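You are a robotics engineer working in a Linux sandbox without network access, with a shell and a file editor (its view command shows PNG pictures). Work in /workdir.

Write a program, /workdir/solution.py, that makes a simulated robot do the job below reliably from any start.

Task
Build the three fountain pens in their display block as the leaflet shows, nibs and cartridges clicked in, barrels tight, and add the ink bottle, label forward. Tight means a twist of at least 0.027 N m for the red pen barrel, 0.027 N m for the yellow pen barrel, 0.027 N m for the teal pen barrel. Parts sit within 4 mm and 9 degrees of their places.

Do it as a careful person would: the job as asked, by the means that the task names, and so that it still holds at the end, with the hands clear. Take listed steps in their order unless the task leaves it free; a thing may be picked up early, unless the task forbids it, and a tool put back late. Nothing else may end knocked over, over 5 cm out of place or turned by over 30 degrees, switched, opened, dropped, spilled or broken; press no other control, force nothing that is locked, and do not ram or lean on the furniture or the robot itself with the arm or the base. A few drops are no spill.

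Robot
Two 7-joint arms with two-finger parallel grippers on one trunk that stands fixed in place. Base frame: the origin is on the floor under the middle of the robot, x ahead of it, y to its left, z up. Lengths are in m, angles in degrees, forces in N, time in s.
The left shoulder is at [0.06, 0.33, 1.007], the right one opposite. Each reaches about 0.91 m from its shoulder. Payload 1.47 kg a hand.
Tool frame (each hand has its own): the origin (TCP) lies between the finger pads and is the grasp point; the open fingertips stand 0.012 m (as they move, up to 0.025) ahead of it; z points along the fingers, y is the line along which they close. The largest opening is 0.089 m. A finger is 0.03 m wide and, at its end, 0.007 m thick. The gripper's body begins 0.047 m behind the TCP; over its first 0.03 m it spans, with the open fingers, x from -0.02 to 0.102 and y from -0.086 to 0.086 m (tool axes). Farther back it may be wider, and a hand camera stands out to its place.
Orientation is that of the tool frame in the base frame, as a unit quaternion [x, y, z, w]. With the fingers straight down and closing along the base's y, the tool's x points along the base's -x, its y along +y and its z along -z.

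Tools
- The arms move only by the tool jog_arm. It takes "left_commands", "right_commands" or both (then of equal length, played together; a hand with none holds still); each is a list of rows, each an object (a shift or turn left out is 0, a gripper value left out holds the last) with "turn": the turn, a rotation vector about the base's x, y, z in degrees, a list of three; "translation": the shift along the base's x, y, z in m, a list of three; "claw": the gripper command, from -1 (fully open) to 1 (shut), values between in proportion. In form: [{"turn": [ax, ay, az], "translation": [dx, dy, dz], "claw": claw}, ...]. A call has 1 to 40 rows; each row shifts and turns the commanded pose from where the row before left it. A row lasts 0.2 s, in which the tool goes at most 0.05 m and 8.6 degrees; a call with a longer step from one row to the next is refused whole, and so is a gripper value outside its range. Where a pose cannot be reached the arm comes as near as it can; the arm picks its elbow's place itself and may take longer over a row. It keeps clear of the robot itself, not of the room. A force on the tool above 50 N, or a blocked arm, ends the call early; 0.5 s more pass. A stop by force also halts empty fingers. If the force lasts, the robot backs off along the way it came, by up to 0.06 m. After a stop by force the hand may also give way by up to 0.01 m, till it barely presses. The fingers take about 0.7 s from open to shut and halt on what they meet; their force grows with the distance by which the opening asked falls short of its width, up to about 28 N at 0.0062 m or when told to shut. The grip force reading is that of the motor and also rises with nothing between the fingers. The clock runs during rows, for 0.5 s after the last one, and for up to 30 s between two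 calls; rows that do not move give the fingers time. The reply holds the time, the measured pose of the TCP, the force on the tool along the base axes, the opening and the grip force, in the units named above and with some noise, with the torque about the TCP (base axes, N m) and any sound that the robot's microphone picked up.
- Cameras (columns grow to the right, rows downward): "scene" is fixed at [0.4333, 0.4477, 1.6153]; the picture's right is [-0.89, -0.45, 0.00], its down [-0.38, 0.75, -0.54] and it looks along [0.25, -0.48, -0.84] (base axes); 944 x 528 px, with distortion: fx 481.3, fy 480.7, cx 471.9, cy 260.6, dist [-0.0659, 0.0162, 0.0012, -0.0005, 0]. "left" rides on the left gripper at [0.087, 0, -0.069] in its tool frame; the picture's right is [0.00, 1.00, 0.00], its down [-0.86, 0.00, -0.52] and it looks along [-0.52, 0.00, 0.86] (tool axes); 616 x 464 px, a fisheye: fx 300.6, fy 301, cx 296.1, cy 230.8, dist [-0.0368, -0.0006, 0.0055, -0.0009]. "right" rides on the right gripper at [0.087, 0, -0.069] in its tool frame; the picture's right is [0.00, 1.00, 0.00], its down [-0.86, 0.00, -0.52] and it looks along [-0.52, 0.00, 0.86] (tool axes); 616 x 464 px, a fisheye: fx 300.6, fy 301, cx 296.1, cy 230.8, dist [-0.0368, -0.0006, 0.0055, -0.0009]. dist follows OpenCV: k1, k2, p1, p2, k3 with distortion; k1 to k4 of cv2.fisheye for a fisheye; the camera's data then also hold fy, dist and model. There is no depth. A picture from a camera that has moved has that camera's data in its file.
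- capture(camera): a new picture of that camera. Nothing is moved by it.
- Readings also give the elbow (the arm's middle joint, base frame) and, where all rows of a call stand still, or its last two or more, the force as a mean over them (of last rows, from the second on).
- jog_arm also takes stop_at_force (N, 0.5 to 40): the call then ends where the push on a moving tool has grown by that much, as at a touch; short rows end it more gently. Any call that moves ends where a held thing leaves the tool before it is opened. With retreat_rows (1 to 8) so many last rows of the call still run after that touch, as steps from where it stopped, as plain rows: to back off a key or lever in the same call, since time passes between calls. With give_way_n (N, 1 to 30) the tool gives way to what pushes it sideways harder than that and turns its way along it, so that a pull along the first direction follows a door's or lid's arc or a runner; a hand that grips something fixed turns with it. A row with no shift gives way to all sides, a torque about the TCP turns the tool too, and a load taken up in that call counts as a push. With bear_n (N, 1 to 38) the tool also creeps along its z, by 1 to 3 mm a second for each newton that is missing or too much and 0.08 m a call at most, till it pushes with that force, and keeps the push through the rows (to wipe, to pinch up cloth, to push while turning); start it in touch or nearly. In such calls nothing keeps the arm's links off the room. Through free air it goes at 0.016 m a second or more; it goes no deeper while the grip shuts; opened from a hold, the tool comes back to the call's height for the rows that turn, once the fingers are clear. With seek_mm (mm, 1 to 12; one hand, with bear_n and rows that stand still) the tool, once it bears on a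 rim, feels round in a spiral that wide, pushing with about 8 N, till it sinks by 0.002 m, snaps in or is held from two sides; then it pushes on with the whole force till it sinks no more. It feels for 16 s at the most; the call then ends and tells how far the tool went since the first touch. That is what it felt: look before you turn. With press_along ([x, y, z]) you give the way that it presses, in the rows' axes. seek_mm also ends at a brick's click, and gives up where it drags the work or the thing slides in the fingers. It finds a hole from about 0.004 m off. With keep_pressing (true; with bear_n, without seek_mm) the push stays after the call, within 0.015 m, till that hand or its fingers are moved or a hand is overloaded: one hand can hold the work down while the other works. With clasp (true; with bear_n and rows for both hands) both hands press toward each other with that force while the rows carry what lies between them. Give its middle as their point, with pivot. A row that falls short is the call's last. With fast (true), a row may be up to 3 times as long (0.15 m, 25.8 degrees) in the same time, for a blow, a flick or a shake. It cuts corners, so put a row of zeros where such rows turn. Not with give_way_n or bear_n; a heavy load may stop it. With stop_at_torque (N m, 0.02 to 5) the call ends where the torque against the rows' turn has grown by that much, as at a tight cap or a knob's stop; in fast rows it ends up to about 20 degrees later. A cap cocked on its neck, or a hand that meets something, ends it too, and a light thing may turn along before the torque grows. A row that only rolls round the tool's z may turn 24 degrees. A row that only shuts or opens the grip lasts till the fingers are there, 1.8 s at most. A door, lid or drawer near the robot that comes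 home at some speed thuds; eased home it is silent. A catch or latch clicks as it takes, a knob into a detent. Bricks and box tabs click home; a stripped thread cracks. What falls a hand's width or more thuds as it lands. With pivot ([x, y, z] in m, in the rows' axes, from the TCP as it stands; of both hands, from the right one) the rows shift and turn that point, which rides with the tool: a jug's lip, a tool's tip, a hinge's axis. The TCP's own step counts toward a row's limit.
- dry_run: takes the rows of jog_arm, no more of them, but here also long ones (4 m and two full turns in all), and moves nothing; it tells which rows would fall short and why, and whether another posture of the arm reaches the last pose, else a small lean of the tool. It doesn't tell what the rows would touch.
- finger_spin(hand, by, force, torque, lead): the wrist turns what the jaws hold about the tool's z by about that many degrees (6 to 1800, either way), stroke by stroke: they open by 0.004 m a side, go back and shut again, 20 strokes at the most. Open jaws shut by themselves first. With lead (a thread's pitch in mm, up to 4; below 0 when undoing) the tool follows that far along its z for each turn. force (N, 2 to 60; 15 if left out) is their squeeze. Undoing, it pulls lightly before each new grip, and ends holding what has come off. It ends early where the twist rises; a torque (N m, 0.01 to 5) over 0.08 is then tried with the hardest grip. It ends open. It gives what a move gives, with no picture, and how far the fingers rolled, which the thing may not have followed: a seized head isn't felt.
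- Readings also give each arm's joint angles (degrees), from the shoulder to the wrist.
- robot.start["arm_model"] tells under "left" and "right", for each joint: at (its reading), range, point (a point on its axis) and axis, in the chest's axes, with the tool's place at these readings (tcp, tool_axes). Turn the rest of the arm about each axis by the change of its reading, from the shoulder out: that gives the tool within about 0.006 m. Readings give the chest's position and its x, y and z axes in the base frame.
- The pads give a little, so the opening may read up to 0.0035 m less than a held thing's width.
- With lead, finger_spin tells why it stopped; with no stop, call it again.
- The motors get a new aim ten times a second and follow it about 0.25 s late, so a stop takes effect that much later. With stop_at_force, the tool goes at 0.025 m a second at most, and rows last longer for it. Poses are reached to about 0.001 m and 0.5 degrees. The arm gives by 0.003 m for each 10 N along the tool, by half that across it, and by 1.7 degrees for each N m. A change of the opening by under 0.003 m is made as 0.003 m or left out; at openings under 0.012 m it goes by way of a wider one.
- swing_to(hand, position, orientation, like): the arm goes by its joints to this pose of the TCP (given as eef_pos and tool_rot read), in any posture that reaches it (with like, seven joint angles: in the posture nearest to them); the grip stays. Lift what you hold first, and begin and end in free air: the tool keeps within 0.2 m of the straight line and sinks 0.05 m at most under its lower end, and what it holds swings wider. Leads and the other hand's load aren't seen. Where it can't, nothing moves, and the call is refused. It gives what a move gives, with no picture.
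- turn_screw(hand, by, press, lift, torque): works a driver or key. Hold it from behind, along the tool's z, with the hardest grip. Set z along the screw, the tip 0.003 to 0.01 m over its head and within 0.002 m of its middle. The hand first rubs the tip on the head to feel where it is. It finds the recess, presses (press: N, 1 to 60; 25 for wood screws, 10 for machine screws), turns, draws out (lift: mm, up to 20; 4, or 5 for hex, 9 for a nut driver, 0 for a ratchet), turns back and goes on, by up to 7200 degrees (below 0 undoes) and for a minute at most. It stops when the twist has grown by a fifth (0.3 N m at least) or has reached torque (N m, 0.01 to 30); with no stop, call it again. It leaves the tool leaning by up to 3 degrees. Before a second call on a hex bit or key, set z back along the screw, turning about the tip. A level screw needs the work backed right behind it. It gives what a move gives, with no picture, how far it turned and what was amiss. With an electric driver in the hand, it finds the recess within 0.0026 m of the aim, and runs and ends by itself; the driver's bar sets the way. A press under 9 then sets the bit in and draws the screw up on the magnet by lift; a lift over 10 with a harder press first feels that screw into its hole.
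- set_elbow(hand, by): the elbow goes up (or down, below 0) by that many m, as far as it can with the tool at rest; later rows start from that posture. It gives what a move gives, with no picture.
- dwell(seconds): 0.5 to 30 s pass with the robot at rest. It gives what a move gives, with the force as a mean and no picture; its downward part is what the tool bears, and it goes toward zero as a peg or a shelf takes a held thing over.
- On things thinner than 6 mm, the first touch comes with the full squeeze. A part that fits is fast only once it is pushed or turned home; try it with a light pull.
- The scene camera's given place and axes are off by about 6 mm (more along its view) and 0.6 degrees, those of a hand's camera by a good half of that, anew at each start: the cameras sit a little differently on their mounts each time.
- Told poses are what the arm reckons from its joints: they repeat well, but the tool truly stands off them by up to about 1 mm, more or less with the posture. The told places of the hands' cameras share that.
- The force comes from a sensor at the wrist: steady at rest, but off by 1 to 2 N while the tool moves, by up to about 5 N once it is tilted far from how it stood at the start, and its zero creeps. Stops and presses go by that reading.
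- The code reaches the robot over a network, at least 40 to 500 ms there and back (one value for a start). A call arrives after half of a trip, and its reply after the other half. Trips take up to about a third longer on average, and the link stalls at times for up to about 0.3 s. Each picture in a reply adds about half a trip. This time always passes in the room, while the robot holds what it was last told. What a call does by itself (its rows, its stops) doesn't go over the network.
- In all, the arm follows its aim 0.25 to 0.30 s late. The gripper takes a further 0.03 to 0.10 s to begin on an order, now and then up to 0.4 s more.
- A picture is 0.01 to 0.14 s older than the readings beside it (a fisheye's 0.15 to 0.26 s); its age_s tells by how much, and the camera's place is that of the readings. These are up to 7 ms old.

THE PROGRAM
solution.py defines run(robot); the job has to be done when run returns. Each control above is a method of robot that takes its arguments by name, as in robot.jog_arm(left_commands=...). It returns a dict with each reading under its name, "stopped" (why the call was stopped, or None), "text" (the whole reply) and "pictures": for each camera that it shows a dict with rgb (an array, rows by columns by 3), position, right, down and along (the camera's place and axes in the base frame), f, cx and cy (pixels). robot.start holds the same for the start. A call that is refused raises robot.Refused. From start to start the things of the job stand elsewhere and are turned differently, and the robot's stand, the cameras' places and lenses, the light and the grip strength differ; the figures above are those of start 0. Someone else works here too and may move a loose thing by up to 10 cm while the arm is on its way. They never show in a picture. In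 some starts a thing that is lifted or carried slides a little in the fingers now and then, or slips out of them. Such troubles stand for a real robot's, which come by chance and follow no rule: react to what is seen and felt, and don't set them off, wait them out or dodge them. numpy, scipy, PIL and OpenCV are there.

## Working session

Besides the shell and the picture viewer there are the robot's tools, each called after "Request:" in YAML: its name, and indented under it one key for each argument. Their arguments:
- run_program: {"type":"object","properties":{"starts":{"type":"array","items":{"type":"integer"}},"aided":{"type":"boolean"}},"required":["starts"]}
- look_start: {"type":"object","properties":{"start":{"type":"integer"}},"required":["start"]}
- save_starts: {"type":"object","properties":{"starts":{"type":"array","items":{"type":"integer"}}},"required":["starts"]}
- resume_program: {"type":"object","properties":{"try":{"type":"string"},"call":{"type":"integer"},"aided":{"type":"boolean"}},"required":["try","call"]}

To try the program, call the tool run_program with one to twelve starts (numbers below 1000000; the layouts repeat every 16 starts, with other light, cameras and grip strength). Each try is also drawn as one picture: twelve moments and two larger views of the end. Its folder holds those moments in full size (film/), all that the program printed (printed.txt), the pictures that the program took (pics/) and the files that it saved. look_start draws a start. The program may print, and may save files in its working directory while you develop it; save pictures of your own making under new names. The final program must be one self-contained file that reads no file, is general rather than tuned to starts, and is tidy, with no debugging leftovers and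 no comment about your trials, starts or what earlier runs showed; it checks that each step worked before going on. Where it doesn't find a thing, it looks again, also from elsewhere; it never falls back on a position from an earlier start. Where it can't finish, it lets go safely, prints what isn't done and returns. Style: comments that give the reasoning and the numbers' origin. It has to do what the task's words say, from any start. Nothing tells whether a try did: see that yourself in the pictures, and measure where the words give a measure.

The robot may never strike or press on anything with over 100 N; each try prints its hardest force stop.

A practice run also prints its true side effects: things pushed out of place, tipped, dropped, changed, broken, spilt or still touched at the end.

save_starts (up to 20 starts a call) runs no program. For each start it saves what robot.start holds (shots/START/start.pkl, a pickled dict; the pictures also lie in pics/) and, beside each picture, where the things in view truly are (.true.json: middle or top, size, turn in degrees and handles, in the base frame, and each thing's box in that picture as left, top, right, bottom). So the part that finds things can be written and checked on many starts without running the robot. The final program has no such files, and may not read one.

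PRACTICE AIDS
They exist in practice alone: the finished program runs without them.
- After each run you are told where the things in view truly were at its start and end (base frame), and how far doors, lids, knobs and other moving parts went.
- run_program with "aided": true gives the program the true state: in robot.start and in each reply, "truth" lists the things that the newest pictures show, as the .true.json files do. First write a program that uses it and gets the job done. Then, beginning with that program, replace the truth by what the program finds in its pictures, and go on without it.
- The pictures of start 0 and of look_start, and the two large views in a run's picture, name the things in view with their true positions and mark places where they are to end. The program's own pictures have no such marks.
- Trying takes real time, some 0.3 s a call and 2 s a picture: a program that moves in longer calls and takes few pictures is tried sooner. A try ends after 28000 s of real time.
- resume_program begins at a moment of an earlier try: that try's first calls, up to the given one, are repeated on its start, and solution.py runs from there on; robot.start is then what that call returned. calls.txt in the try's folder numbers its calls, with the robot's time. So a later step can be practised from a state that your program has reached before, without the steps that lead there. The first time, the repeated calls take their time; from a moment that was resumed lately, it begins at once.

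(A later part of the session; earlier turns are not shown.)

```bash
cd /workdir; cat src/d_job.py
```

```text
# ---------------------------------------------------------------- the job

Part = namedtuple("Part", [
    "name", "rack",
    "row", "deck",  # how far back in the rack it stands, and the rack's height there
    "foot", "top",  # its own heights in the rack
    "coloured",  # from what height to what height, and at what radius, it shows its colour
    "pinch", "width",  # the height at which it is taken, and its width there
    "entry",  # the top of what it goes into or over
    "clear"])  # a height above all that stands on the table by then
CAP = Part("cap", SteppedRack, 0.03, 0.76, 0.744, 0.806, (0.775, 0.8, 0.008), 0.79, 0.0165, 0.772, 0.83)
NIB = Part("nib", SteppedRack, -0.033, 0.79, 0.764, 0.807, (0.792, 0.796, 0.007), 0.797, 0.0108, 0.812, 0.845)
CARTRIDGE = Part("cartridge", FlatRack, -0.03, 0.76, 0.745, 0.793, (0.765, 0.785, 0.0036), 0.773, 0.0072,
                 0.829, 0.875)
BARREL = Part("barrel", FlatRack, 0.03, 0.76, 0.745, 0.825, (0.765, 0.82, 0.008), 0.793, 0.016, 0.86, 0.915)
PARTS = (CAP, NIB, CARTRIDGE, BARREL)
CLEAR = BARREL.clear
# Places (x, y toward the arm's own side, lean) from which a hand at its home's height sees,
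# between them, all of the table that it can reach.
LOOKOUTS = [(0.555, 0.3, 20), (0.58, 0.12, 25), (0.58, 0.15, 10), (0.6, 0.15, 40), (0.6, 0.42, 25), (0.58, 0, 10)]


class Job:
    def __init__(self, robot):
        self.left, self.right = Arm(robot, "left"), Arm(robot, "right")
        self.poses = {}  # where each thing was last seen
        self.slots = {}  # (part, colour): its spot on the rack

    def take_arm(self, arm):
        """The arms take turns over the block; the other one waits at home."""
        (self.right if arm is self.left else self.left).go_home()
        return arm

    def arm_for(self, rack):
        return self.take_arm(self.left if rack is SteppedRack else self.right)

    def attempt(self, what, step, *arguments):
        """Try a step up to three times, each from a new look; tells whether it was done."""
        for _ in range(3):
            try:
                step(*arguments)
                return True
            except (Unfinished, self.left.robot.Refused) as trouble:
                print(f"{what}: {trouble}")
                for arm in (self.left, self.right):
                    arm.aim_here()
                    arm.release(max(0.03, min(OPENING, arm.gap + 0.008)))
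                    arm.go_home()
        return False

    def locate(self, view, thing):
        """Update the thing's pose from this view; tells whether it shows there."""
        results = [search(view, thing)]
        if thing in self.poses and thing is not Bottle:  # the block's pocket has the bottle's outline
            results.append(fit([view], thing, self.poses[thing], (0.006, 0.003, 0.0015)))
        pose, support = max(results, key=lambda result: result[1])
        if support >= thing.least_support:
            if thing is Bottle and thing in self.poses:  # square: keep to the same face
                pose[2] += 90 * round((self.poses[thing][2] - pose[2]) / 90)
            self.poses[thing] = pose
        return support >= thing.least_support

    def find(self, arm, thing):
        arm.go_home()
        for x, y, lean in LOOKOUTS:
            arm.over(np.array([x, y * arm.side, arm.home[2]]), stance(0, lean), exact=False)
            if self.locate(arm.look(), thing):
                return
        raise Unfinished(f"the {thing.name} is not to be seen")

    def sight(self, arm, thing, spot, angle, lean, height, clear):
        """Look at a spot on a thing from close by, at this angle to its facing, until the thing
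        is where the look before had it: someone may move it. Returns the last view."""
        for _ in range(6):
            before = placed(self.poses[thing], spot)
            arm.stand_off(before, self.poses[thing][2] + angle, lean, height, clear)
            view = arm.look()
            if not self.locate(view, thing):
                self.find(arm, thing)
            elif np.linalg.norm(placed(self.poses[thing], spot) - before) < 0.004:
                return view
        raise Unfinished(f"two looks at the {thing.name} do not agree")

    def survey(self, rack):
        """Find a rack and the block, calibrate the arm's camera, and tell the parts' colours."""
        arm = self.arm_for(rack)
        self.find(arm, rack)
        self.find(arm, Block)
        # The camera sits some millimetres off its told place. Only its true place makes views of
        # the block from different sides, heights and leans agree.
        angle, views = arm.bearing(self.poses[Block]) - self.poses[Block][2], []
        for right, aside, lean, height in ((0, 0, 25, 0.93), (-0.05, -35, 35, 0.86), (0, 0, 45, 0.86),
                                           (0.05, 35, 35, 0.86)):
            spot = placed(self.poses[Block], (right, 0, Block.top))
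            arm.stand_off(spot, self.poses[Block][2] + angle + aside, lean, height, 0.86)
            views.append(arm.look())
        self.poses[Block], support = fit(views, Block, self.poses[Block], calibrate=True)
        if support < 0.45:
            arm.mount[:] = 0
            raise Unfinished("the views of the block do not agree")
        self.read_colours(arm, rack)

    def read_colours(self, arm, rack):
        """Note which colour stands in which slot, looking at the rack's front row and over it."""
        for angle in (0, -20, 20):
            view = self.sight(arm, rack, (0, -0.03, rack.middle), angle, 40, 0.86, 0.86)
            slots = {}
            for part in (part for part in PARTS if part.rack is rack):
                spots = [(right, part.row, part.coloured[0]) for right in rack.slots]
                colours = name_colours(view, placed(self.poses[rack], spots), *part.coloured[1:])
                slots.update({(part, colour): spot for colour, spot in zip(colours or (), spots)})
            if len(slots) == 6:
                self.slots.update(slots)
                return
        raise Unfinished("the parts' colours cannot be told apart")

    def plan_grip(self, arm, part, slot, socket):
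        """The least lean within reach, and the hand's angles to the rack's and the block's facing.
        From 30 degrees on the gripper passes over the part that it holds. Caps and nibs are keyed
        and stand in the rack as they go into the block, so for them both angles are the same."""
        rack, block = self.poses[part.rack], self.poses[Block]
        source = at(placed(rack, slot), part.pinch)
        target = at(placed(block, socket), part.entry + part.pinch - part.foot)
        for lean in range(30, 61):
            for aside in sorted(range(-24, 25, 3), key=abs):
                place = arm.bearing(target) + aside - block[2]
                pick = place if part.rack is SteppedRack else arm.bearing(source) - rack[2]
                if (arm.reaches(source, rack[2] + pick, lean)
                        and all(arm.reaches(target + dz * UP, block[2] + place, lean) for dz in (0.008, -0.032))):
                    return pick, place, lean
        raise Unfinished("out of reach")

    def pick(self, arm, point, rotation, top, foot, width):
        """Come down with open fingers around a thing, pinch it at this point and draw it out."""
        arm.over(at(point, top + 0.006), rotation)
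        if arm.feel(point[2], force=4):
            raise Unfinished("the fingers met something on the way down")
        arm.play(claw(0))
        if abs(arm.gap - width) > 0.003:
            raise Unfinished("it was not between the fingers")
        arm.hold = arm.point[2] - foot

    def put_back(self, arm, part, slot, angle, lean):
        """Return a part that would not go in to its slot, which also stands it upright again."""
        arm.aim_here()
        with suppress(Unfinished):
            self.sight(arm, part.rack, slot, angle, lean, part.top + 0.02 + arm.hold, part.clear)
        pose = self.poses[part.rack]
        arm.over(at(placed(pose, slot), part.deck + 0.008 + arm.hold), stance(pose[2] + angle, lean), part.top + 0.02)
        if not peck(arm, placed(pose, slot), part.deck, part.deck - 0.006, part.foot, play=0.001):
            arm.feel(part.foot)  # then at least let go of it standing on the rack

    def add_part(self, part, colour):
        arm = self.arm_for(part.rack)
        slot, socket = self.slots[part, colour], (Block.sockets[colour], 0, Block.top)
        pick, place, lean = self.plan_grip(arm, part, slot, socket)
        if arm.gap > 0.032:
            arm.release(0.03)  # narrow enough to pass between neighbours 0.06 m apart
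        self.sight(arm, part.rack, slot, pick, lean, 0.85, part.clear)
        pose = self.poses[part.rack]
        self.pick(arm, at(placed(pose, slot), part.pinch), stance(pose[2] + pick, lean),
                  part.top, part.foot, part.width)
        try:
            arm.move(arm.rows(arm.aim + 0.03 * UP, step=0.012))
            self.insert(arm, part, colour, socket, place, lean)
        except Unfinished:
            if arm.gap > 0.004:
                self.put_back(arm, part, slot, pick, lean)
            raise
        arm.release(0.03)
        arm.move(arm.rows(at(arm.aim, part.clear), step=0.03))

    def insert(self, arm, part, colour, socket, angle, lean):
        hover = part.entry + 0.008 + arm.hold
        view = self.sight(arm, Block, socket, angle, lean, max(hover, 0.85), part.clear)
        if abs(arm.gap - part.width) > 0.003:
            raise Unfinished("it slipped from the fingers")
        azimuth, aim = self.poses[Block][2] + angle, placed(self.poses[Block], socket)
        if part is BARREL:
            aim = aim - self.barrel_offset(arm, view, colour, azimuth)
        arm.over(at(aim, hover), stance(azimuth, lean))
        # The heights are the foot's: on the rim, between rim and seat, and on the seat.
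        if part is CAP:
            done = seat_cap(arm, aim, azimuth, lean)
        elif part is NIB:
            done = peck(arm, aim, 0.812, 0.796, 0.788, play=0.001) and click(arm, azimuth)
        elif part is CARTRIDGE:
            done = peck(arm, aim, 0.829, 0.8268, 0.8245, play=0.001) and click(arm, azimuth)
        else:
            done = peck(arm, aim, 0.829, 0.826, 0.822, play=0.0005)
        if not done:
            raise Unfinished("it does not go home")

    @staticmethod
    def barrel_offset(arm, view, colour, azimuth):
        """Where the held barrel's foot is from the corner; it has only 0.5 mm of play on the nib."""
        rim = Arc(arm.foot, 0.008, PEN_TINTS[colour], range(15, 166, 10))
        whole = View(view.lens, arm.gap, arm.mount, masked=False)
        foot, support = fit([whole], rim, at(arm.point, azimuth), (0.004, 0.002, 0.0015))
        # With much lean the barrel's top hides its foot from the camera.
        return at(foot - arm.point, 0) if support > 0.5 else np.zeros(3)

    def tighten(self, colour):
        """Screw a barrel down with the nearer arm, which can swing the wider strokes."""
        socket = (Block.sockets[colour], 0, 0.866)  # 0.037 m under the loose barrel's top
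        axis = placed(self.poses[Block], socket)
        arm = self.take_arm(min(self.left, self.right, key=lambda a: np.linalg.norm(axis - a.shoulder)))
        azimuth = arm.bearing(axis)
        lean, half = next(((lean, half) for lean in (45, 52, 60) for half in range(48, 23, -4)
                           if arm.reaches(axis, azimuth + half, lean)), (60, 20))
        arm.release(0.028)
        self.sight(arm, Block, (*socket[:2], Block.top), azimuth - self.poses[Block][2], 35, 0.92, CLEAR)
        axis = placed(self.poses[Block], socket)
        arm.over(at(axis, CLEAR), stance(azimuth, lean))
        if arm.feel(axis[2], force=4):
            raise Unfinished("the fingers met something on the way down")
        screw_down(arm, axis, azimuth, half, lean)
        arm.move(arm.rows(at(axis, arm.aim[2]), stance(azimuth, lean)) + arm.rows(at(axis, CLEAR), step=0.03))

    def face_label(self, arm):
        """Find the bottle and turn its pose to the labelled face, of those that the hand can reach."""
        self.find(arm, Bottle)
        bearing, found = arm.bearing(self.poses[Bottle]), self.poses[Bottle][2]
        for facing in sorted(found + np.array([-90, 0, 90]), key=lambda a: abs(a - bearing))[:2]:
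            self.poses[Bottle][2] = facing
            view = self.sight(arm, Bottle, (0, 0, Bottle.middle), 0, 35, 0.86, CLEAR)
            if shows_label(view, self.poses[Bottle], TABLE):
                return
        raise Unfinished("its label is on no side that the hand can reach")

    def add_bottle(self):
        arm, lean = self.take_arm(self.right), 35
        arm.release(0.06)
        self.face_label(arm)
        # Pinched 8 mm short of its middle, which keeps the gripper's links short of the teal pen.
        pose, short = self.poses[Bottle], 0.008
        stood = placed(pose, (0, -short, 0.766))
        self.pick(arm, stood, stance(pose[2], lean), 0.804, TABLE, 0.0347)
        try:
            arm.go_home()  # so near the body the wrist may have wound up, and would not reach the block
            self.sight(arm, Block, (Block.pocket, 0, Block.top), 0, lean, 0.85, CLEAR)
            if arm.gap < 0.03:
                raise Unfinished("it slipped from the fingers")
            aim = placed(self.poses[Block], (Block.pocket, -short, Block.top + 0.006 + arm.hold))
            arm.over(aim, stance(self.poses[Block][2], lean))
            if not peck(arm, aim, Block.top, 0.758, Block.floor, play=0.0008):
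                raise Unfinished("it does not go into its pocket")
        except Unfinished:
            if arm.gap > 0.004:
                arm.aim_here()
                arm.over(stood + 0.01 * UP, stance(pose[2], lean), CLEAR)
                arm.feel(TABLE)
            raise
        arm.release(0.043)  # no wider: the teal pen stands 0.055 m from the bottle's middle
        arm.move(arm.rows(at(arm.aim, 0.82), step=0.02))

    def inspect(self):
        """A last look: the pens stand in the leaflet's order, and the bottle's label is in front."""
        view = self.sight(self.right, Block, (0, 0, Block.top), 0, 50, 0.92, CLEAR)
        pose = self.poses[Block]
        feet = placed(pose, [(right, 0, 0.83) for right in Block.sockets.values()])
        if name_colours(view, feet, 0.89, 0.008) != tuple(Block.sockets):
            raise Unfinished("the three barrels do not show in their places")
        if not shows_label(view, at(placed(pose, (Block.pocket, 0, 0)), pose[2]), Block.floor):
            raise Unfinished("the bottle's label does not show in its place")


def run(robot):
    job, undone = Job(robot), []
    for arm in (job.left, job.right):
        arm.swing_home()
    surveyed = {rack: job.attempt(rack.name, job.survey, rack) for rack in (SteppedRack, FlatRack)}
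    pens = list(Block.sockets)  # those that are right so far; nothing is built on a failed step
    for part in PARTS:
        # Each arm begins at the far socket, so that it never works across a part that it has set.
        for colour in list(Block.sockets)[::-1 if part.rack is SteppedRack else 1]:
            what = f"{colour} {part.name}"
            if not (colour in pens and surveyed[part.rack] and job.attempt(what, job.add_part, part, colour)
                    and (part is not BARREL or job.attempt(what, job.tighten, colour))):
                pens = [pen for pen in pens if pen != colour]
                undone.append(what)
    if not (Block in job.poses and job.attempt(Bottle.name, job.add_bottle)):
        undone.append(Bottle.name)
    if not undone and not job.attempt("last look", job.inspect):
        undone.append("the last look did not confirm the work")
    for arm in (job.left, job.right):
        arm.go_home()
    print("Not done: " + ", ".join(undone) if undone else "Done.")
```

```bash
cd /workdir; cat src/b_vision.py; cat dev/instrument.py; cat dev/ed.py
```

```text
# ---------------------------------------------------------------- seeing

# Weights on the logarithms of red, green and blue. Only differences between neighbouring
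# spots are ever used, so exposure and colour cast cancel.
LIGHTER = np.array([1, 1, 1]) / 3
REDDER = np.array([1, -1, 0])
YELLOWER = np.array([0, 1, -1])
PEN_TINTS = {"red": REDDER / 0.6, "yellow": YELLOWER / 0.5, "teal": -REDDER / 0.5}


class View:
    """A hand camera's picture, with the gripper and the fisheye's black rim blanked out."""

    def __init__(self, picture, gap, mount, masked=True):
        self.lens, self.mount = picture, mount
        self.told_axes = np.array([picture[k] for k in ("right", "down", "along")])
        self.rgb = cv2.GaussianBlur(picture["rgb"].astype(np.float32), (0, 0), 0.7) + 2
        row, column = np.indices(self.rgb.shape[:2])
        x, y = (column - picture["cx"]) / picture["f"], (row - picture["cy"]) / picture["fy"]
        # The fingertips show from 0.06 rad below the axis on, their links spread from there.
        gripper = (y > 0.06) & (abs(x) < 0.1 + 3.4 * gap + 2 * (y - 0.06) ** 2) | (y > 0.53)
        self.rgb[masked & gripper | (np.hypot(x, y) > 1.0)] = np.nan

    def position(self, mount=None):
        mount = self.mount if mount is None else mount
        return self.lens["position"] + mount[:3] @ self.told_axes

    def pixels(self, points, mount=None):
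        """Project base frame points; mount is the camera's shift and turn from its told place."""
        mount = self.mount if mount is None else mount
        axes = Rotation.from_rotvec(mount[3:]).as_matrix() @ self.told_axes
        ray = (np.asarray(points) - self.position(mount)) @ axes.T
        aside = np.hypot(ray[..., 0], ray[..., 1]) + 1e-12
        angle = np.arctan2(aside, ray[..., 2])
        radius = angle * np.polyval([*self.lens["dist"][3::-1], 1], angle ** 2)
        return (ray[..., :2] * (radius / aside)[..., None] * [self.lens["f"], self.lens["fy"]]
                + [self.lens["cx"], self.lens["cy"]])

    def colours(self, pixels):
        """The colours at these pixels; NaN where the picture shows nothing of use."""
        return cv2.remap(self.rgb, np.atleast_3d(pixels).astype(np.float32),
                         None, cv2.INTER_LINEAR, borderValue=(np.nan,) * 3)


def edge(start, end, contrast, spacing=0.004):
    """Samples of a straight edge that has its inside on the left: rows of (place, direction,
    contrast), the contrast scaled so that inside less outside is about 1."""
    start, end = np.array(start, float), np.array(end, float)
    length = np.linalg.norm(end - start)
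    count = max(2, int(length / spacing))
    return [[start + (end - start) * (k + 0.5) / count, (end - start) / length, contrast] for k in range(count)]


def rectangle(left, right, front, back, heights, contrast, spacing=0.004):
    """The four edges (front, right, back, left) of a level rectangle, each at its own height."""
    corners = [(left, front), (right, front), (right, back), (left, back)]
    return [sample for k, z in enumerate(np.broadcast_to(heights, 4))
            for sample in edge((*corners[k], z), (*corners[(k + 1) % 4], z), contrast, spacing)]


def circle(centre, radius, contrast, angles=range(0, 360, 30)):
    return [[centre + radius * heading(a), heading(a + 90), contrast] for a in angles]


def silhouette(eye, length, width, top):
    """The heights of a box's outline: a side that the eye sees ends at the table, not at the top."""
    seen = [eye[1] < -width / 2, eye[0] > length / 2, eye[1] > width / 2, eye[0] < -length / 2]
    return np.where(seen, TABLE, top)


class Block:
    name, size, middle, tint = "display block", (0.25, 0.08), 0.756, REDDER / 0.2
    area, least_tint, least_support = (0.5, 0.96, -0.3, 0.3), 0.2, 0.25
    sockets = {"red": -0.09, "yellow": -0.03, "teal": 0.03}
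    pocket, top, floor = 0.085, 0.772, 0.750

    @classmethod
    def outline(cls, eye):
        samples = rectangle(-0.125, 0.125, -0.04, 0.04, silhouette(eye, *cls.size, cls.top), cls.tint)
        hole = -LIGHTER / 0.7
        return samples + rectangle(cls.pocket - 0.0185, cls.pocket + 0.0185, -0.0185, 0.0185, cls.top, hole)


class FlatRack:
    name, size, middle, tint = "rack of barrels and cartridges", (0.18, 0.11), 0.76, YELLOWER / 0.12
    area, least_tint, least_support = (0.48, 0.92, -0.55, 0.0), 0.1, 0.3
    slots = (-0.06, 0.0, 0.06)
    rim = (LIGHTER + 2 * YELLOWER + REDDER) / 0.5

    @classmethod
    def outline(cls, eye):
        return rectangle(-0.09, 0.09, -0.055, 0.055, 0.76, cls.rim)


class SteppedRack(FlatRack):
    name, middle = "rack of caps and nibs", 0.77
    area = (0.48, 0.92, 0.0, 0.55)
    step = -0.011

    @classmethod
    def outline(cls, eye):
        return (rectangle(-0.09, 0.09, -0.055, cls.step, 0.79, cls.rim)
                + edge((0.09, 0.01, 0.76), (0.09, 0.055, 0.76), cls.rim)
                + edge((0.09, 0.055, 0.76), (-0.09, 0.055, 0.76), cls.rim)
                + edge((-0.09, 0.055, 0.76), (-0.09, 0.01, 0.76), cls.rim))


class Bottle:
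    name, size, middle, tint = "ink bottle", (0.035, 0.035), 0.77, -(YELLOWER + REDDER) / 0.65
    area, least_tint, least_support = (0.49, 0.85, -0.45, 0.15), 0.45, 0.45

    @classmethod
    def outline(cls, eye):
        return rectangle(-0.0172, 0.0172, -0.0172, 0.0172, 0.782, (cls.tint * 0.65 - LIGHTER) / 1.2, 0.002)


class Arc:
    """A stretch of a round part's rim, to find the part's axis by."""

    def __init__(self, z, radius, contrast, angles):
        self.samples = circle(z * UP, radius, contrast, angles)

    def outline(self, eye):
        return self.samples


def find_edges(view, thing, pose, reach):
    """For each sample of the outline, the best edge of the expected contrast within reach (m)
    across it: the sample's place on the thing, the edge's pixel, its normal and its weight."""
    axes = placed((0, 0, pose[2]), np.eye(3))
    eye = axes @ (view.position() - at(pose, 0))
    places, directions, contrasts = np.array(thing.outline(eye)).transpose(1, 0, 2)
    pixels = view.pixels(placed(pose, places))
    along = view.pixels(placed(pose, places + 0.001 * directions)) - pixels
    inward = along[:, ::-1] * [1, -1] / np.linalg.norm(along, axis=1)[:, None]
    span = np.ceil(reach * view.lens["f"] / np.linalg.norm(eye - places.mean(0))) + 1
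    offsets = np.arange(-span - 1, span + 1.1, 0.5)
    across = pixels[:, None] + offsets[:, None] * inward[:, None]
    # Three parallel profiles are averaged against grain and the wood's texture.
    sideways = inward[:, None, ::-1] * [1, -1]
    profile = np.mean([view.colours(across + k * sideways) for k in (-1.5, 0, 1.5)], 0)
    seen = np.isfinite(profile).all((1, 2))
    profile = profile[seen]
    rise = ((profile[:, 4:] - profile[:, :-4]) / profile.mean(1, keepdims=True) * contrasts[seen, None]).sum(2)
    best = rise[:, 1:-1].argmax(1) + 1
    before, peak, after = (rise[np.arange(len(rise)), best + k] for k in (-1, 0, 1))
    is_peak = (peak >= before) & (peak >= after)
    shift = offsets[best + 2] + 0.25 * (before - after) / np.minimum(before + after - 2 * peak, -1e-6) * is_peak
    weight = np.clip(peak / 0.4, 0, 1) * is_peak
    return places[seen], pixels[seen] + shift[:, None] * inward[seen], inward[seen], weight, len(places)


def fit(views, thing, pose, reaches=(0.012, 0.006, 0.003, 0.0015), calibrate=False):
    """Draw the thing's outline onto the edges in the views; with calibrate, correct their
    camera's mount as well. Returns the pose and the share of the outline that lies on an edge."""
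    unit = np.array([0.001, 0.001, 1] + [0.001] * 3 + [np.radians(0.1)] * 3)
    state = np.r_[pose, views[0].mount] / unit
    # Pull toward the first guess, in pixels per unit. The mount is off by some 2 mm and 0.2
    # degrees an axis; the pose is only kept from running along what a picture leaves open.
    guess, pull = np.r_[state[:3], np.zeros(6)], np.array([0.2] * 3 + [1.0] * 6)
    free = 9 if calibrate else 3

    def misses(values):
        values = values * unit
        return np.concatenate([((view.pixels(placed(values, places), values[3:]) - pixels) * normals).sum(1)
                               for view, (places, pixels, normals, *_) in zip(views, found)])

    for reach in reaches:
        found = [find_edges(view, thing, state[:3] * unit[:3], reach) for view in views]
        strength = np.concatenate([edges[3] for edges in found])
        if strength.sum() < 4:
            return pose, 0
        for outlier in (1000, 500, 300, 300):  # Gauss-Newton steps, ever harder on stray edges
            miss = misses(state)
            weight = strength / np.hypot(1, miss / (outlier * reach))
            slopes = np.array([misses(state + 0.1 * step) - miss for step in np.eye(9)[:free]]).T / 0.1
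            state[:free] -= np.linalg.lstsq(np.r_[weight[:, None] * slopes, np.diag(pull[:free])],
                                            np.r_[weight * miss, (pull * (state - guess))[:free]], rcond=None)[0]
        views[0].mount[:] = state[3:] * unit[3:]
    return state[:3] * unit[:3], ((abs(misses(state)) < 1) & (strength > 0.4)).sum() / sum(edges[4] for edges in found)


def search(view, thing, cell=0.004):
    """Look all over an area (x from, to, y from, to) for a patch of the thing's size and tint,
    and fit its outline to the likeliest ones. Returns the best pose and its support."""
    x, y = np.meshgrid(np.arange(*thing.area[:2], cell), np.arange(*thing.area[2:], cell), indexing="ij")
    tint = np.log(view.colours(view.pixels(np.stack([x, y, 0 * x + thing.middle], -1)))) @ thing.tint
    seen = np.isfinite(tint).astype(float)
    tint = np.nan_to_num(np.clip(tint - np.nanmedian(tint), 0, 1))

    def mean(mask):
        total, count = (cv2.filter2D(a, -1, mask / mask.sum(), borderType=cv2.BORDER_CONSTANT) for a in (tint, seen))
        return np.where(count > 0.25, total / np.maximum(count, 0.25), np.nan)

    offsets = np.stack(np.meshgrid(*[np.arange(-0.16, 0.161, cell)] * 2, indexing="ij"), -1)
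    facings, scores = np.arange(-60, 61, 5), []
    for facing in facings:
        along = abs(offsets @ heading(facing - 90)[:2]) - thing.size[0] / 2
        across = abs(offsets @ heading(facing)[:2]) - thing.size[1] / 2
        outside = np.maximum(along, across)
        scores.append(mean(outside < 0) - mean((outside > 0.004) & (outside < 0.02)))
    scores = np.nan_to_num(scores)
    best = (None, 0)
    for _ in range(4):
        k, i, j = np.unravel_index(scores.argmax(), scores.shape)
        if scores[k, i, j] < thing.least_tint:
            break
        pose, support = fit([view], thing, np.array([x[i, j], y[i, j], facings[k]]))
        best = max(best, (pose, support), key=lambda result: result[1])
        scores[max(k - 2, 0):k + 3, np.hypot(x - x[i, j], y - y[i, j]) < 0.02] = 0
    return best


def name_colours(view, feet, top, radius):
    """The colours of three upright parts, one of each, from their near sides between their feet
    and the height top; None if the best order does not stand out (it leads by 1 when lit well)."""
    seen = []
    for foot in feet:
        x, y, _ = view.position() - foot
        side = radius * heading(np.degrees(np.arctan2(y, x)) + np.linspace(-50, 50, 7))
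        spots = np.linspace(foot, at(foot, top), 8)[:, None] + side
        seen.append(np.log(view.colours(view.pixels(spots))).mean((0, 1)))
    scores = {order: sum(PEN_TINTS[name] @ colour for name, colour in zip(order, seen))
              for order in permutations(PEN_TINTS)}
    best, second = sorted(scores, key=scores.get, reverse=True)[:2]
    return best if scores[best] - scores[second] > 0.4 else None


def shows_label(view, pose, foot):
    """Whether the bottle's front has the white label on its upper half. Bare glass mirrors the
    table and may be as light, but is even; under a label it is darker by 0.4 in blue."""
    spots = [[(right, -0.0175, foot + z) for right in np.linspace(-0.01, 0.01, 9)] for z in (0.03, 0.008)]
    upper, lower = np.log(view.colours(view.pixels(placed(pose, spots)))[..., 2]).mean(1)
    return upper - lower > 0.2




# ================= development logging only
import pickle, sys, traceback
np.set_printoptions(precision=4,suppress=True,linewidth=200)
LOG=[];TR={};NOTES=[];STEP=['']
def note(*a): s=' '.join(map(str,a));NOTES.append(s);print('NOTE',s)
def _learn(r):
    for x in r.get('truth',[]):
        n=x['name'] if x['name']!='pen parts rack' else 'rackL' if x['size'][2]>0.04 else 'rackR'
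        TR[n]=x
class Spy:
    def __init__(s,rb): s.rb=rb;s.start=rb.start;s.Refused=rb.Refused;_learn(rb.start)
    def __getattr__(s,n):
        def f(**k):
            try: r=getattr(s.rb,n)(**k)
            except s.rb.Refused as e: note('REFUSED',n,e);raise
            _learn(r);s.last=r
            return r
        return f
def _caller():
    return '/'.join(f.name for f in traceback.extract_stack()[:-2] if f.name not in('run','_run','_run_code','_run_module_as_main','_attempt','over','move','attempt','<module>','w','play','_play','<dictcomp>'))[-40:]
_p=Arm.play
def _play(s,rows,**k):
    r=_p(s,rows,**k);h=s.hand
    extra=[l[:200] for l in r['text'].split('\n') if not l.startswith(('left_','right_','clock','chest','left joints','right joints','stops so far')) and 'changed by as much' not in l]
    print(_caller(),h[0],r['clock'],'p',s.point,'foot %.4f'%s.foot,'e',((s.point-s.aim)*1000).round(1),'F',r[h+'_contact_force'],'M',r[h+'_ft_torque'],'g',s.gap,r[h+'_grasp_force'],'q',s.joints.round().astype(int),'STOP' if r['stopped'] else '',extra or '')
    return r
Arm.play=_play
_l=Arm.look
def _look(s):
    v=_l(s);LOG.append(dict(label=_caller(),step=STEP[0],hand=s.hand,p=s.point,R=s.rotation.as_quat(),gap=s.gap,hold=s.hold,mount=s.mount.copy(),truth=dict(TR)));return v
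Arm.look=_look
_loc=Job.locate
NAMES={Block:'pen display block',SteppedRack:'rackL',FlatRack:'rackR',Bottle:'square ink bottle'}
def _locate(s,view,thing):
    ok=_loc(s,view,thing);t=TR.get(NAMES[thing]);p=s.poses.get(thing)
    LOG[-1].update(thing=thing.__name__,pose=None if p is None else p.copy(),ok=ok)
    print('  LOC',len(LOG)-1,thing.__name__,ok,p,'err',((p-[*t['centre'][:2],t['yaw']+90])*[1000,1000,1]).round(1) if t and p is not None else '')
    return ok
Job.locate=_locate
def _wrap(name,show):
    f=globals()[name]
    def w(*a,**k):
        r=f(*a,**k);show(a,k,r);return r
    globals()[name]=w
_wrap('fit',lambda a,k,r:print('  FIT',getattr(a[1],'__name__','arc'),r[0],round(r[1],2),a[0][0].mount*1000) if k or isinstance(a[1],Arc) else None)
_wrap('search',lambda a,k,r:print('  SEARCH',a[1].__name__,r[0],round(r[1],2)))
_wrap('name_colours',lambda a,k,r:print('  COL',r))
_wrap('shows_label',lambda a,k,r:print('  LABEL',r))
_at=Job.attempt
def _attempt(s,what,step,*a):
    STEP[0]=what+' '+step.__name__;print('=====',STEP[0]);ok=_at(s,what,step,*a)
    if not ok: note('FAILED',what)
    return ok
Job.attempt=_attempt
_ui=Unfinished.__init__
def _u(s,*a): note('UNFINISHED',STEP[0],*a);Exception.__init__(s,*a)
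Unfinished.__init__=_u
_run=run
def run(robot):
    out=sys.stdout;sys.stdout=open('log.txt','w')
    try: _run(Spy(robot))
    except Exception: note('EXC',traceback.format_exc())
    sys.stdout.close();sys.stdout=out
    pickle.dump(LOG,open('log.pkl','wb'))
    print('\n'.join(n[:300] for n in NOTES[:14]),open('log.txt').read().split('\n')[-2][:100])
def sub(f,a,b):
    s=open(f).read();assert s.count(a)==1,(f,a,s.count(a));open(f,'w').write(s.replace(a,b))
def between(f,a,b,new):
    s=open(f).read();i=s.index(a);j=s.index(b,i) if b else len(s);open(f,'w').write(s[:i]+new+s[j:])
A,B,C,D=('/workdir/src/%s.py'%n for n in('a_head','b_vision','c_motion','d_job'));I='/workdir/dev/instrument.py'
```

```bash
cd /workdir; ls runs | tail -15; ls runs/*032* | head -30; d=$(ls -d runs/*032*49* 2>/dev/null); echo $d
```

```text
029_start42
030_start42
031_start42
032_start49
032_start51
032_start52
032_start54
032_start55
032_start56
032_start57
032_start58
032_start59
032_start60
032_start61
032_start63
runs/032_start49:
calls.txt
film
film.png
log.pkl
log.txt
pics
printed.txt
solution.py

runs/032_start51:
calls.txt
film
film.png
log.pkl
log.txt
pics
printed.txt
solution.py

runs/032_start52:
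calls.txt
film
film.png
log.pkl
log.txt
pics
printed.txt
solution.py

runs/032_start49
```

```bash
cd /workdir; grep -n "=====\|NOTE" runs/032_start49/log.txt; awk '/===== red cartridge/{f=1} f{print; n++} n>24{exit}' runs/032_start49/log.txt | cut -c1-330
```

```text
1:===== rack of caps and nibs survey
18:===== rack of barrels and cartridges survey
40:===== teal cap add_part
162:NOTE UNFINISHED teal cap add_part it does not go home
191:===== yellow cap add_part
222:===== red cap add_part
283:===== teal nib add_part
302:===== yellow nib add_part
322:===== red nib add_part
341:===== red cartridge add_part
355:NOTE UNFINISHED red cartridge add_part stopped in row 4 (right hand): the held thing left the tool; the commanded pose is now the measured one
366:NOTE UNFINISHED red cartridge add_part it was not between the fingers
377:NOTE UNFINISHED red cartridge add_part it was not between the fingers
382:NOTE FAILED red cartridge
383:===== yellow cartridge add_part
403:===== teal cartridge add_part
429:===== yellow barrel add_part
477:===== yellow barrel tighten
533:===== teal barrel add_part
568:===== teal barrel tighten
626:===== ink bottle add_bottle
640:NOTE REFUSED swing_to it found no way there; nothing moved
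===== red cartridge add_part
add_part/arm_for/take_arm/go_home l 467.8 p [0.5549 0.3001 0.9952] foot 0.9952 e [-0.1  0.1  0.2] F [-0.3, 0.0, 0.3] M [0.01, -0.02, -0.02] g 0.0295 0.1 q [-10 -10  13 124   2  45   2]  
add_part/release r 469.0 p [ 0.5551 -0.2997  0.9944] foot 0.9944 e [ 0.4  0.1 -1.2] F [0.0, 0.5, -0.1] M [-0.06, -0.02, -0.02] g 0.0295 0.0 q [-43 -13  44 124  12  46  -5]  
add_part/sight/stand_off r 471.2 p [ 0.5881 -0.3174  0.8487] foot 0.8487 e [ 0.4  0.2 -1.3] F [0.1, 0.0, -0.4] M [0.0, -0.01, 0.0] g 0.0295 0.1 q [-35   8  32 140 -30   2  24]  
  SEARCH FlatRack [ 0.6935 -0.2525  5.6091] 0.85
  LOC 30 FlatRack True [ 0.6935 -0.2525  5.6091] err [-2.5  1.5  0.6]
add_part/pick r 473.3 p [ 0.6702 -0.3146  0.7981] foot 0.7981 e [ 0.6  0.5 -0.9] F [0.2, 0.5, 0.1] M [-0.06, 0.01, -0.03] g 0.0295 0.0 q [-18  27  14 120 -48   3  39]  
add_part/pick/feel r 475.3 p [ 0.6698 -0.3152  0.7726] foot 0.7726 e [ 0.1 -0.3 -0.4] F [0.7, 0.0, 0.2] M [0.01, 0.07, 0.01] g 0.0295 0.1 q [-12  30   7 119 -51  -1  43]  
add_part/pick r 476.9 p [ 0.6698 -0.3152  0.7723] foot 0.7723 e [ 0.1 -0.3 -0.7] F [0.5, 0.3, 0.4] M [-0.03, 0.08, -0.02] g 0.0073 27.9 q [-12  30   7 119 -51  -1  43]  
add_part r 478.1 p [ 0.6697 -0.3151  0.8022] foot 0.7749 e [-0.  -0.2 -0.8] F [0.4, 0.0, 0.0] M [0.01, 0.03, -0.01] g 0.0073 27.8 q [-18  26  15 120 -46   4  37]  
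add_part/insert/sight/stand_off r 482.2 p [0.7004 0.0363 0.8641] foot 0.8368 e [-0.5  1.1 -0.2] F [0.0, 0.5, 0.3] M [-0.07, -0.02, 0.0] g 0.0073 27.6 q [  3  44  34  86 -43  28  26]  
  SEARCH Block [ 0.7901 -0.0072 12.1754] 0.98
  LOC 31 Block True [ 0.7901 -0.0072 12.1754] err [-0.9  1.8  0.2]
add_part/insert/sight/stand_off r 483.7 p [0.6989 0.0369 0.903 ] foot 0.8757 e [ 1.1 -0.8 38.7] F [0.0, 0.5, 0.1] M [-0.07, -0.03, -0.01] g 0.0 22.6 q [  2  41  37  85 -40  32  24] STOP ['heard: thud', 'stopped in row 4 (right hand): the held thing left the tool; the commanded pose is now the measured one']
NOTE UNFINISHED red cartridge add_part stopped in row 4 (right hand): the held thing left the tool; the commanded pose is now the measured one
red cartridge: stopped in row 4 (right hand): the held thing left the tool; the commanded pose is now the measured one
release l 484.7 p [0.5549 0.2998 0.9949] foot 0.9949 e [-0.1 -0.3 -0.3] F [0.0, -0.1, 0.3] M [0.02, 0.04, -0.01] g 0.0375 0.0 q [-10 -10  13 124   2  45   2]  
release r 485.9 p [0.699 0.037 0.903] foot 0.8757 e [0.1 0.1 0. ] F [0.5, 0.4, 0.0] M [-0.06, 0.02, 0.01] g 0.03 0.1 q [  2  41  37  85 -40  32  24]  
go_home r 489.7 p [ 0.5543 -0.2999  0.9948] foot 0.9948 e [-0.7  0.1 -0.2] F [0.1, 0.1, 0.0] M [-0.02, 0.0, -0.02] g 0.03 0.1 q [-36 -12  37 125  10  45  -3]  
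add_part/sight/stand_off r 491.9 p [ 0.5861 -0.3165  0.85  ] foot 0.8500 e [-0.1  0.7  0. ] F [0.3, 0.3, 0.0] M [-0.04, 0.0, -0.01] g 0.03 0.1 q [-31   7  29 140 -26   2  21]  
  SEARCH FlatRack [ 0.6935 -0.2532  5.5813] 0.88
  LOC 32 FlatRack True [ 0.6935 -0.2532  5.5813] err [-2.5  0.8  0.6]
add_part/pick r 494.2 p [ 0.6695 -0.3158  0.799 ] foot 0.7990 e [0. 0. 0.] F [0.1, 0.3, 0.2] M [-0.03, 0.02, -0.01] g 0.03 0.0 q [-13  26  10 121 -40   2  33]  
add_part/pick/feel r 496.2 p [ 0.6699 -0.3166  0.7733] foot 0.7733 e [ 0.4 -0.8  0.3] F [0.2, 0.5, 0.3] M [-0.06, 0.02, -0.03] g 0.03 0.1 q [ -8  30   4 120 -42  -2  36]  
add_part/pick r 497.4 p [ 0.6696 -0.3166  0.7729] foot 0.7729 e [ 0.1 -0.8 -0.1] F [0.2, 0.5, 0.0] M [-0.05, 0.0, -0.03] g 0.0 23.0 q [ -8  30   4 120 -42  -2  36]  
```

```bash
cd /workdir; grep -n "=====\|NOTE" runs/032_start56/log.txt | cut -c1-200; awk '/===== red cartridge/{f=1} f{print; n++} n>40{exit}' runs/032_start56/log.txt | cut -c1-300
```

```text
1:===== rack of caps and nibs survey
21:===== rack of barrels and cartridges survey
39:===== teal cap add_part
58:===== yellow cap add_part
77:===== red cap add_part
93:===== teal nib add_part
112:===== yellow nib add_part
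131:===== red nib add_part
150:===== red cartridge add_part
174:NOTE UNFINISHED red cartridge add_part it does not go home
193:NOTE UNFINISHED red cartridge add_part it was not between the fingers
204:NOTE UNFINISHED red cartridge add_part it was not between the fingers
209:NOTE FAILED red cartridge
210:===== yellow cartridge add_part
236:===== teal cartridge add_part
258:===== yellow barrel add_part
282:===== yellow barrel tighten
329:===== teal barrel add_part
352:===== teal barrel tighten
398:===== ink bottle add_bottle
412:NOTE UNFINISHED ink bottle add_bottle stopped in row 9 (right hand): the held thing left the tool; the commanded pose is now the measured one
416:NOTE UNFINISHED ink bottle add_bottle it slipped from the fingers
437:NOTE UNFINISHED ink bottle add_bottle its label is on no side that the hand can reach
443:NOTE UNFINISHED ink bottle add_bottle the right hand fell short
447:NOTE UNFINISHED ink bottle add_bottle the right hand fell short
461:NOTE UNFINISHED ink bottle add_bottle its label is on no side that the hand can reach
467:NOTE UNFINISHED ink bottle add_bottle the right hand fell short
468:NOTE FAILED ink bottle
471:NOTE UNFINISHED ink bottle add_bottle the right hand fell short
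===== red cartridge add_part
add_part/arm_for/take_arm/go_home l 193.9 p [0.5551 0.2999 0.9949] foot 0.9949 e [ 0.1 -0.1 -0.1] F [0.1, 0.6, -0.1] M [-0.07, 0.01, -0.02] g 0.0299 0.1 q [  6 -10  -2 125  -2  45   5]  
add_part/release r 195.7 p [ 0.555  -0.2993  0.9949] foot 0.9949 e [-0.  -0.3 -0. ] F [-0.1, -0.4, 0.2] M [0.05, 0.01, 0.03] g 0.0296 0.0 q [  3 -10   1 125  -2  45   5]  
add_part/sight/stand_off r 198.2 p [ 0.6224 -0.3498  0.8504] foot 0.8504 e [0.1 0.1 0.4] F [0.4, -0.4, 0.2] M [0.06, 0.06, 0.04] g 0.0296 0.1 q [  0  11  -2 132   1   6  -1]  
  SEARCH FlatRack [  0.7516  -0.3106 -23.1494] 0.89
  LOC 27 FlatRack True [  0.7516  -0.3106 -23.1494] err [-0.4 -0.6 -0.1]
add_part/pick r 200.2 p [ 0.7002 -0.3543  0.7989] foot 0.7989 e [-0.2 -0.4 -0.1] F [0.2, -0.7, 0.4] M [0.09, 0.06, 0.05] g 0.0296 0.0 q [ -1  30  -1 115   2   6  -2]  
add_part/pick/feel r 203.0 p [ 0.7001 -0.3549  0.7728] foot 0.7728 e [-0.3 -0.8 -0.2] F [-0.1, -0.5, 0.4] M [0.06, 0.03, 0.04] g 0.0296 0.1 q [ -2  33   0 115   2   2  -2]  
add_part/pick r 204.1 p [ 0.7001 -0.355   0.7727] foot 0.7727 e [-0.3 -0.9 -0.3] F [0.2, -0.5, 0.3] M [0.05, 0.06, 0.03] g 0.0072 27.5 q [ -1  33   0 115   2   2  -2]  
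add_part r 205.4 p [ 0.7001 -0.3552  0.8026] foot 0.7749 e [-0.3 -1.1 -0.4] F [0.1, -0.4, 0.5] M [0.06, 0.05, 0.02] g 0.0072 27.9 q [ -1  29  -1 115   2   6  -2]  
add_part/insert/sight/stand_off r 209.6 p [0.5901 0.0226 0.8647] foot 0.8370 e [-0.1  0.3  0. ] F [0.0, -0.3, 0.1] M [0.04, 0.03, 0.03] g 0.0072 27.9 q [ 24  22  10 114 -10  15   8]  
  SEARCH Block [ 0.696  -0.0151 24.4988] 0.99
  LOC 28 Block True [ 0.696  -0.0151 24.4988] err [-0.  -0.1  0.5]
add_part/insert r 211.3 p [0.6587 0.0655 0.8649] foot 0.8372 e [ 0.  -1.3  0.2] F [0.1, -0.3, -0.1] M [0.05, 0.02, 0.01] g 0.0072 28.0 q [ 26  35   9  92 -11  23   7]  
add_part/insert/peck/feel r 213.0 p [0.6593 0.0657 0.8565] foot 0.8288 e [ 0.6 -0.7  4.3] F [0.3, -0.4, 0.9] M [0.03, 0.05, 0.03] g 0.0072 27.7 q [ 26  36   9  93 -11  22   7] STOP 
add_part/insert/peck r 214.2 p [0.6587 0.0671 0.862 ] foot 0.8343 e [ 0.2 -0.2  0.3] F [0.1, -0.2, -0.1] M [0.02, 0.01, 0.0] g 0.0072 28.7 q [ 26  36   9  92 -11  22   7]  
add_part/insert/peck/feel r 215.5 p [0.6588 0.0667 0.8528] foot 0.8251 e [ 0.3 -0.4  0.6] F [0.0, 0.0, 0.7] M [0.0, 0.02, -0.01] g 0.0072 28.0 q [ 26  36   8  93 -11  21   7]  
add_part/insert/click r 216.8 p [0.6585 0.066  0.8505] foot 0.8228 e [ 0.8 -0.6  4.3] F [0.0, -0.3, 4.2] M [0.04, 0.01, 0.01] g 0.0072 28.1 q [ 26  36   8  93 -11  20   7]  
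add_part/insert/click r 218.0 p [0.6584 0.0667 0.8454] foot 0.8177 e [1.3 0.1 5.2] F [-0.1, -0.4, 5.2] M [0.03, -0.01, 0.01] g 0.0072 27.4 q [ 26  37   8  94 -11  20   8]  
add_part/insert/click r 219.3 p [0.6592 0.0667 0.8444] foot 0.8168 e [ 2.6  0.6 10.3] F [-0.5, -0.5, 10.0] M [0.01, 0.04, 0.0] g 0.0072 27.7 q [ 26  37   8  94 -12  19   8]  
add_part/insert/click r 220.6 p [0.659  0.0671 0.844 ] foot 0.8164 e [ 3.5  1.5 15.9] F [-0.4, -0.9, 15.5] M [0.0, 0.08, 0.01] g 0.0072 27.7 q [ 26  37   8  94 -12  18   8]  
add_part/insert/click r 221.9 p [0.659  0.0672 0.8437] foot 0.8161 e [ 4.5  2.5 21.6] F [-1.0, -1.3, 20.4] M [-0.02, 0.12, 0.02] g 0.0072 28.2 q [ 26  37   8  94 -12  18   8]  
add_part/insert/click r 223.2 p [0.6593 0.0674 0.8432] foot 0.8156 e [ 5.8  3.5 27.1] F [-1.5, -1.4, 26.2] M [-0.03, 0.18, 0.03] g 0.0072 27.9 q [ 26  37   8  95 -12  17   8]  
add_part/insert/click r 224.8 p [0.6586 0.0664 0.8438] foot 0.8161 e [-0.2 -0.4  0.2] F [-0.2, -0.2, 1.4] M [0.03, 0.07, 0.02] g 0.0072 28.0 q [ 26  37   8  93 -11  20   7]  
NOTE UNFINISHED red cartridge add_part it does not go home
add_part/put_back/sight/stand_off r 229.1 p [ 0.6221 -0.3512  0.8401] foot 0.8124 e [-0.1  0.  -0.6] F [0.1, -0.3, 0.1] M [0.04, 0.05, 0.02] g 0.0072 27.7 q [  0  13  -2 133   3   5  -2]  
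  SEARCH FlatRack [  0.7523  -0.3103 -22.5706] 0.83
  LOC 29 FlatRack True [  0.7523  -0.3103 -22.5706] err [0.3 0.7 0.4]
add_part/put_back r 231.9 p [ 0.7011 -0.3543  0.7954] foot 0.7677 e [-0.4 -0.1 -0.3] F [0.7, -0.9, 2.0] M [0.13, 0.16, 0.06] g 0.0072 27.8 q [ -1  30   0 115   4   5  -4]  
add_part/put_back/peck/feel r 233.7 p [ 0.7008 -0.3548  0.772 ] foot 0.7443 e [-0.6 -0.5 -0.7] F [1.3, -1.0, 2.6] M [0.11, 0.27, 0.06] g 0.0072 28.3 q [ -2  33   0 114   4   3  -4]  
red cartridge: it does not go home
release l 234.8 p [0.5551 0.3    0.995 ] foot 0.9950 e [-0.1  0.1  0.1] F [0.2, -0.1, -0.1] M [0.02, 0.04, 0.01] g 0.038 0.1 q [  6 -10  -2 125  -2  45   5]  
release r 236.8 p [ 0.7018 -0.3542  0.7727] foot 0.7450 e [1.  0.6 0.7] F [0.0, -0.5, 0.1] M [0.07, 0.02, 0.03] g 0.0299 0.1 q [ -2  33   0 114   4   3  -4]  
go_home r 240.2 p [ 0.5562 -0.2992  0.9959] foot 0.9959 e [1.2 0.8 0.9] F [0.3, -0.5, 0.2] M [0.07, 0.06, 0.01] g 0.0299 0.1 q [  4 -10   0 125  -2  45   5]  
add_part/sight/stand_off r 242.7 p [ 0.6225 -0.3504  0.8509] foot 0.8509 e [0.8 0.8 0.9] F [0.2, -0.7, 0.8] M [0.1, 0.1, 0.03] g 0.0299 0.1 q [  0  11  -2 132   2   6  -2]  
  SEARCH FlatRack [  0.7711  -0.3136 -15.1194] 0.87
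  LOC 30 FlatRack True [  0.7711  -0.3136 -15.1194] err [ 0.1  0.4 -0.1]
add_part/sight/stand_off r 244.7 p [ 0.6475 -0.3704  0.8505] foot 0.8505 e [0.6 0.7 0.5] F [0.0, -0.7, 0.2] M [0.09, 0.02, 0.04] g 0.0299 0.0 q [-10  15   7 126  18  10 -26]  
  SEARCH FlatRack [  0.7705  -0.3148 -15.2571] 0.86
  LOC 31 FlatRack True [  0.7705  -0.3148 -15.2571] err [-0.5 -0.8 -0.3]
add_part/pick r 246.7 p [ 0.7256 -0.3647  0.799 ] foot 0.7990 e [-0.1  0.1 -0. ] F [0.3, -0.6, 0.5] M [0.07, 0.09, 0.04] g 0.0299 0.0 q [ -7  33   4 108  14  10 -22]  
```

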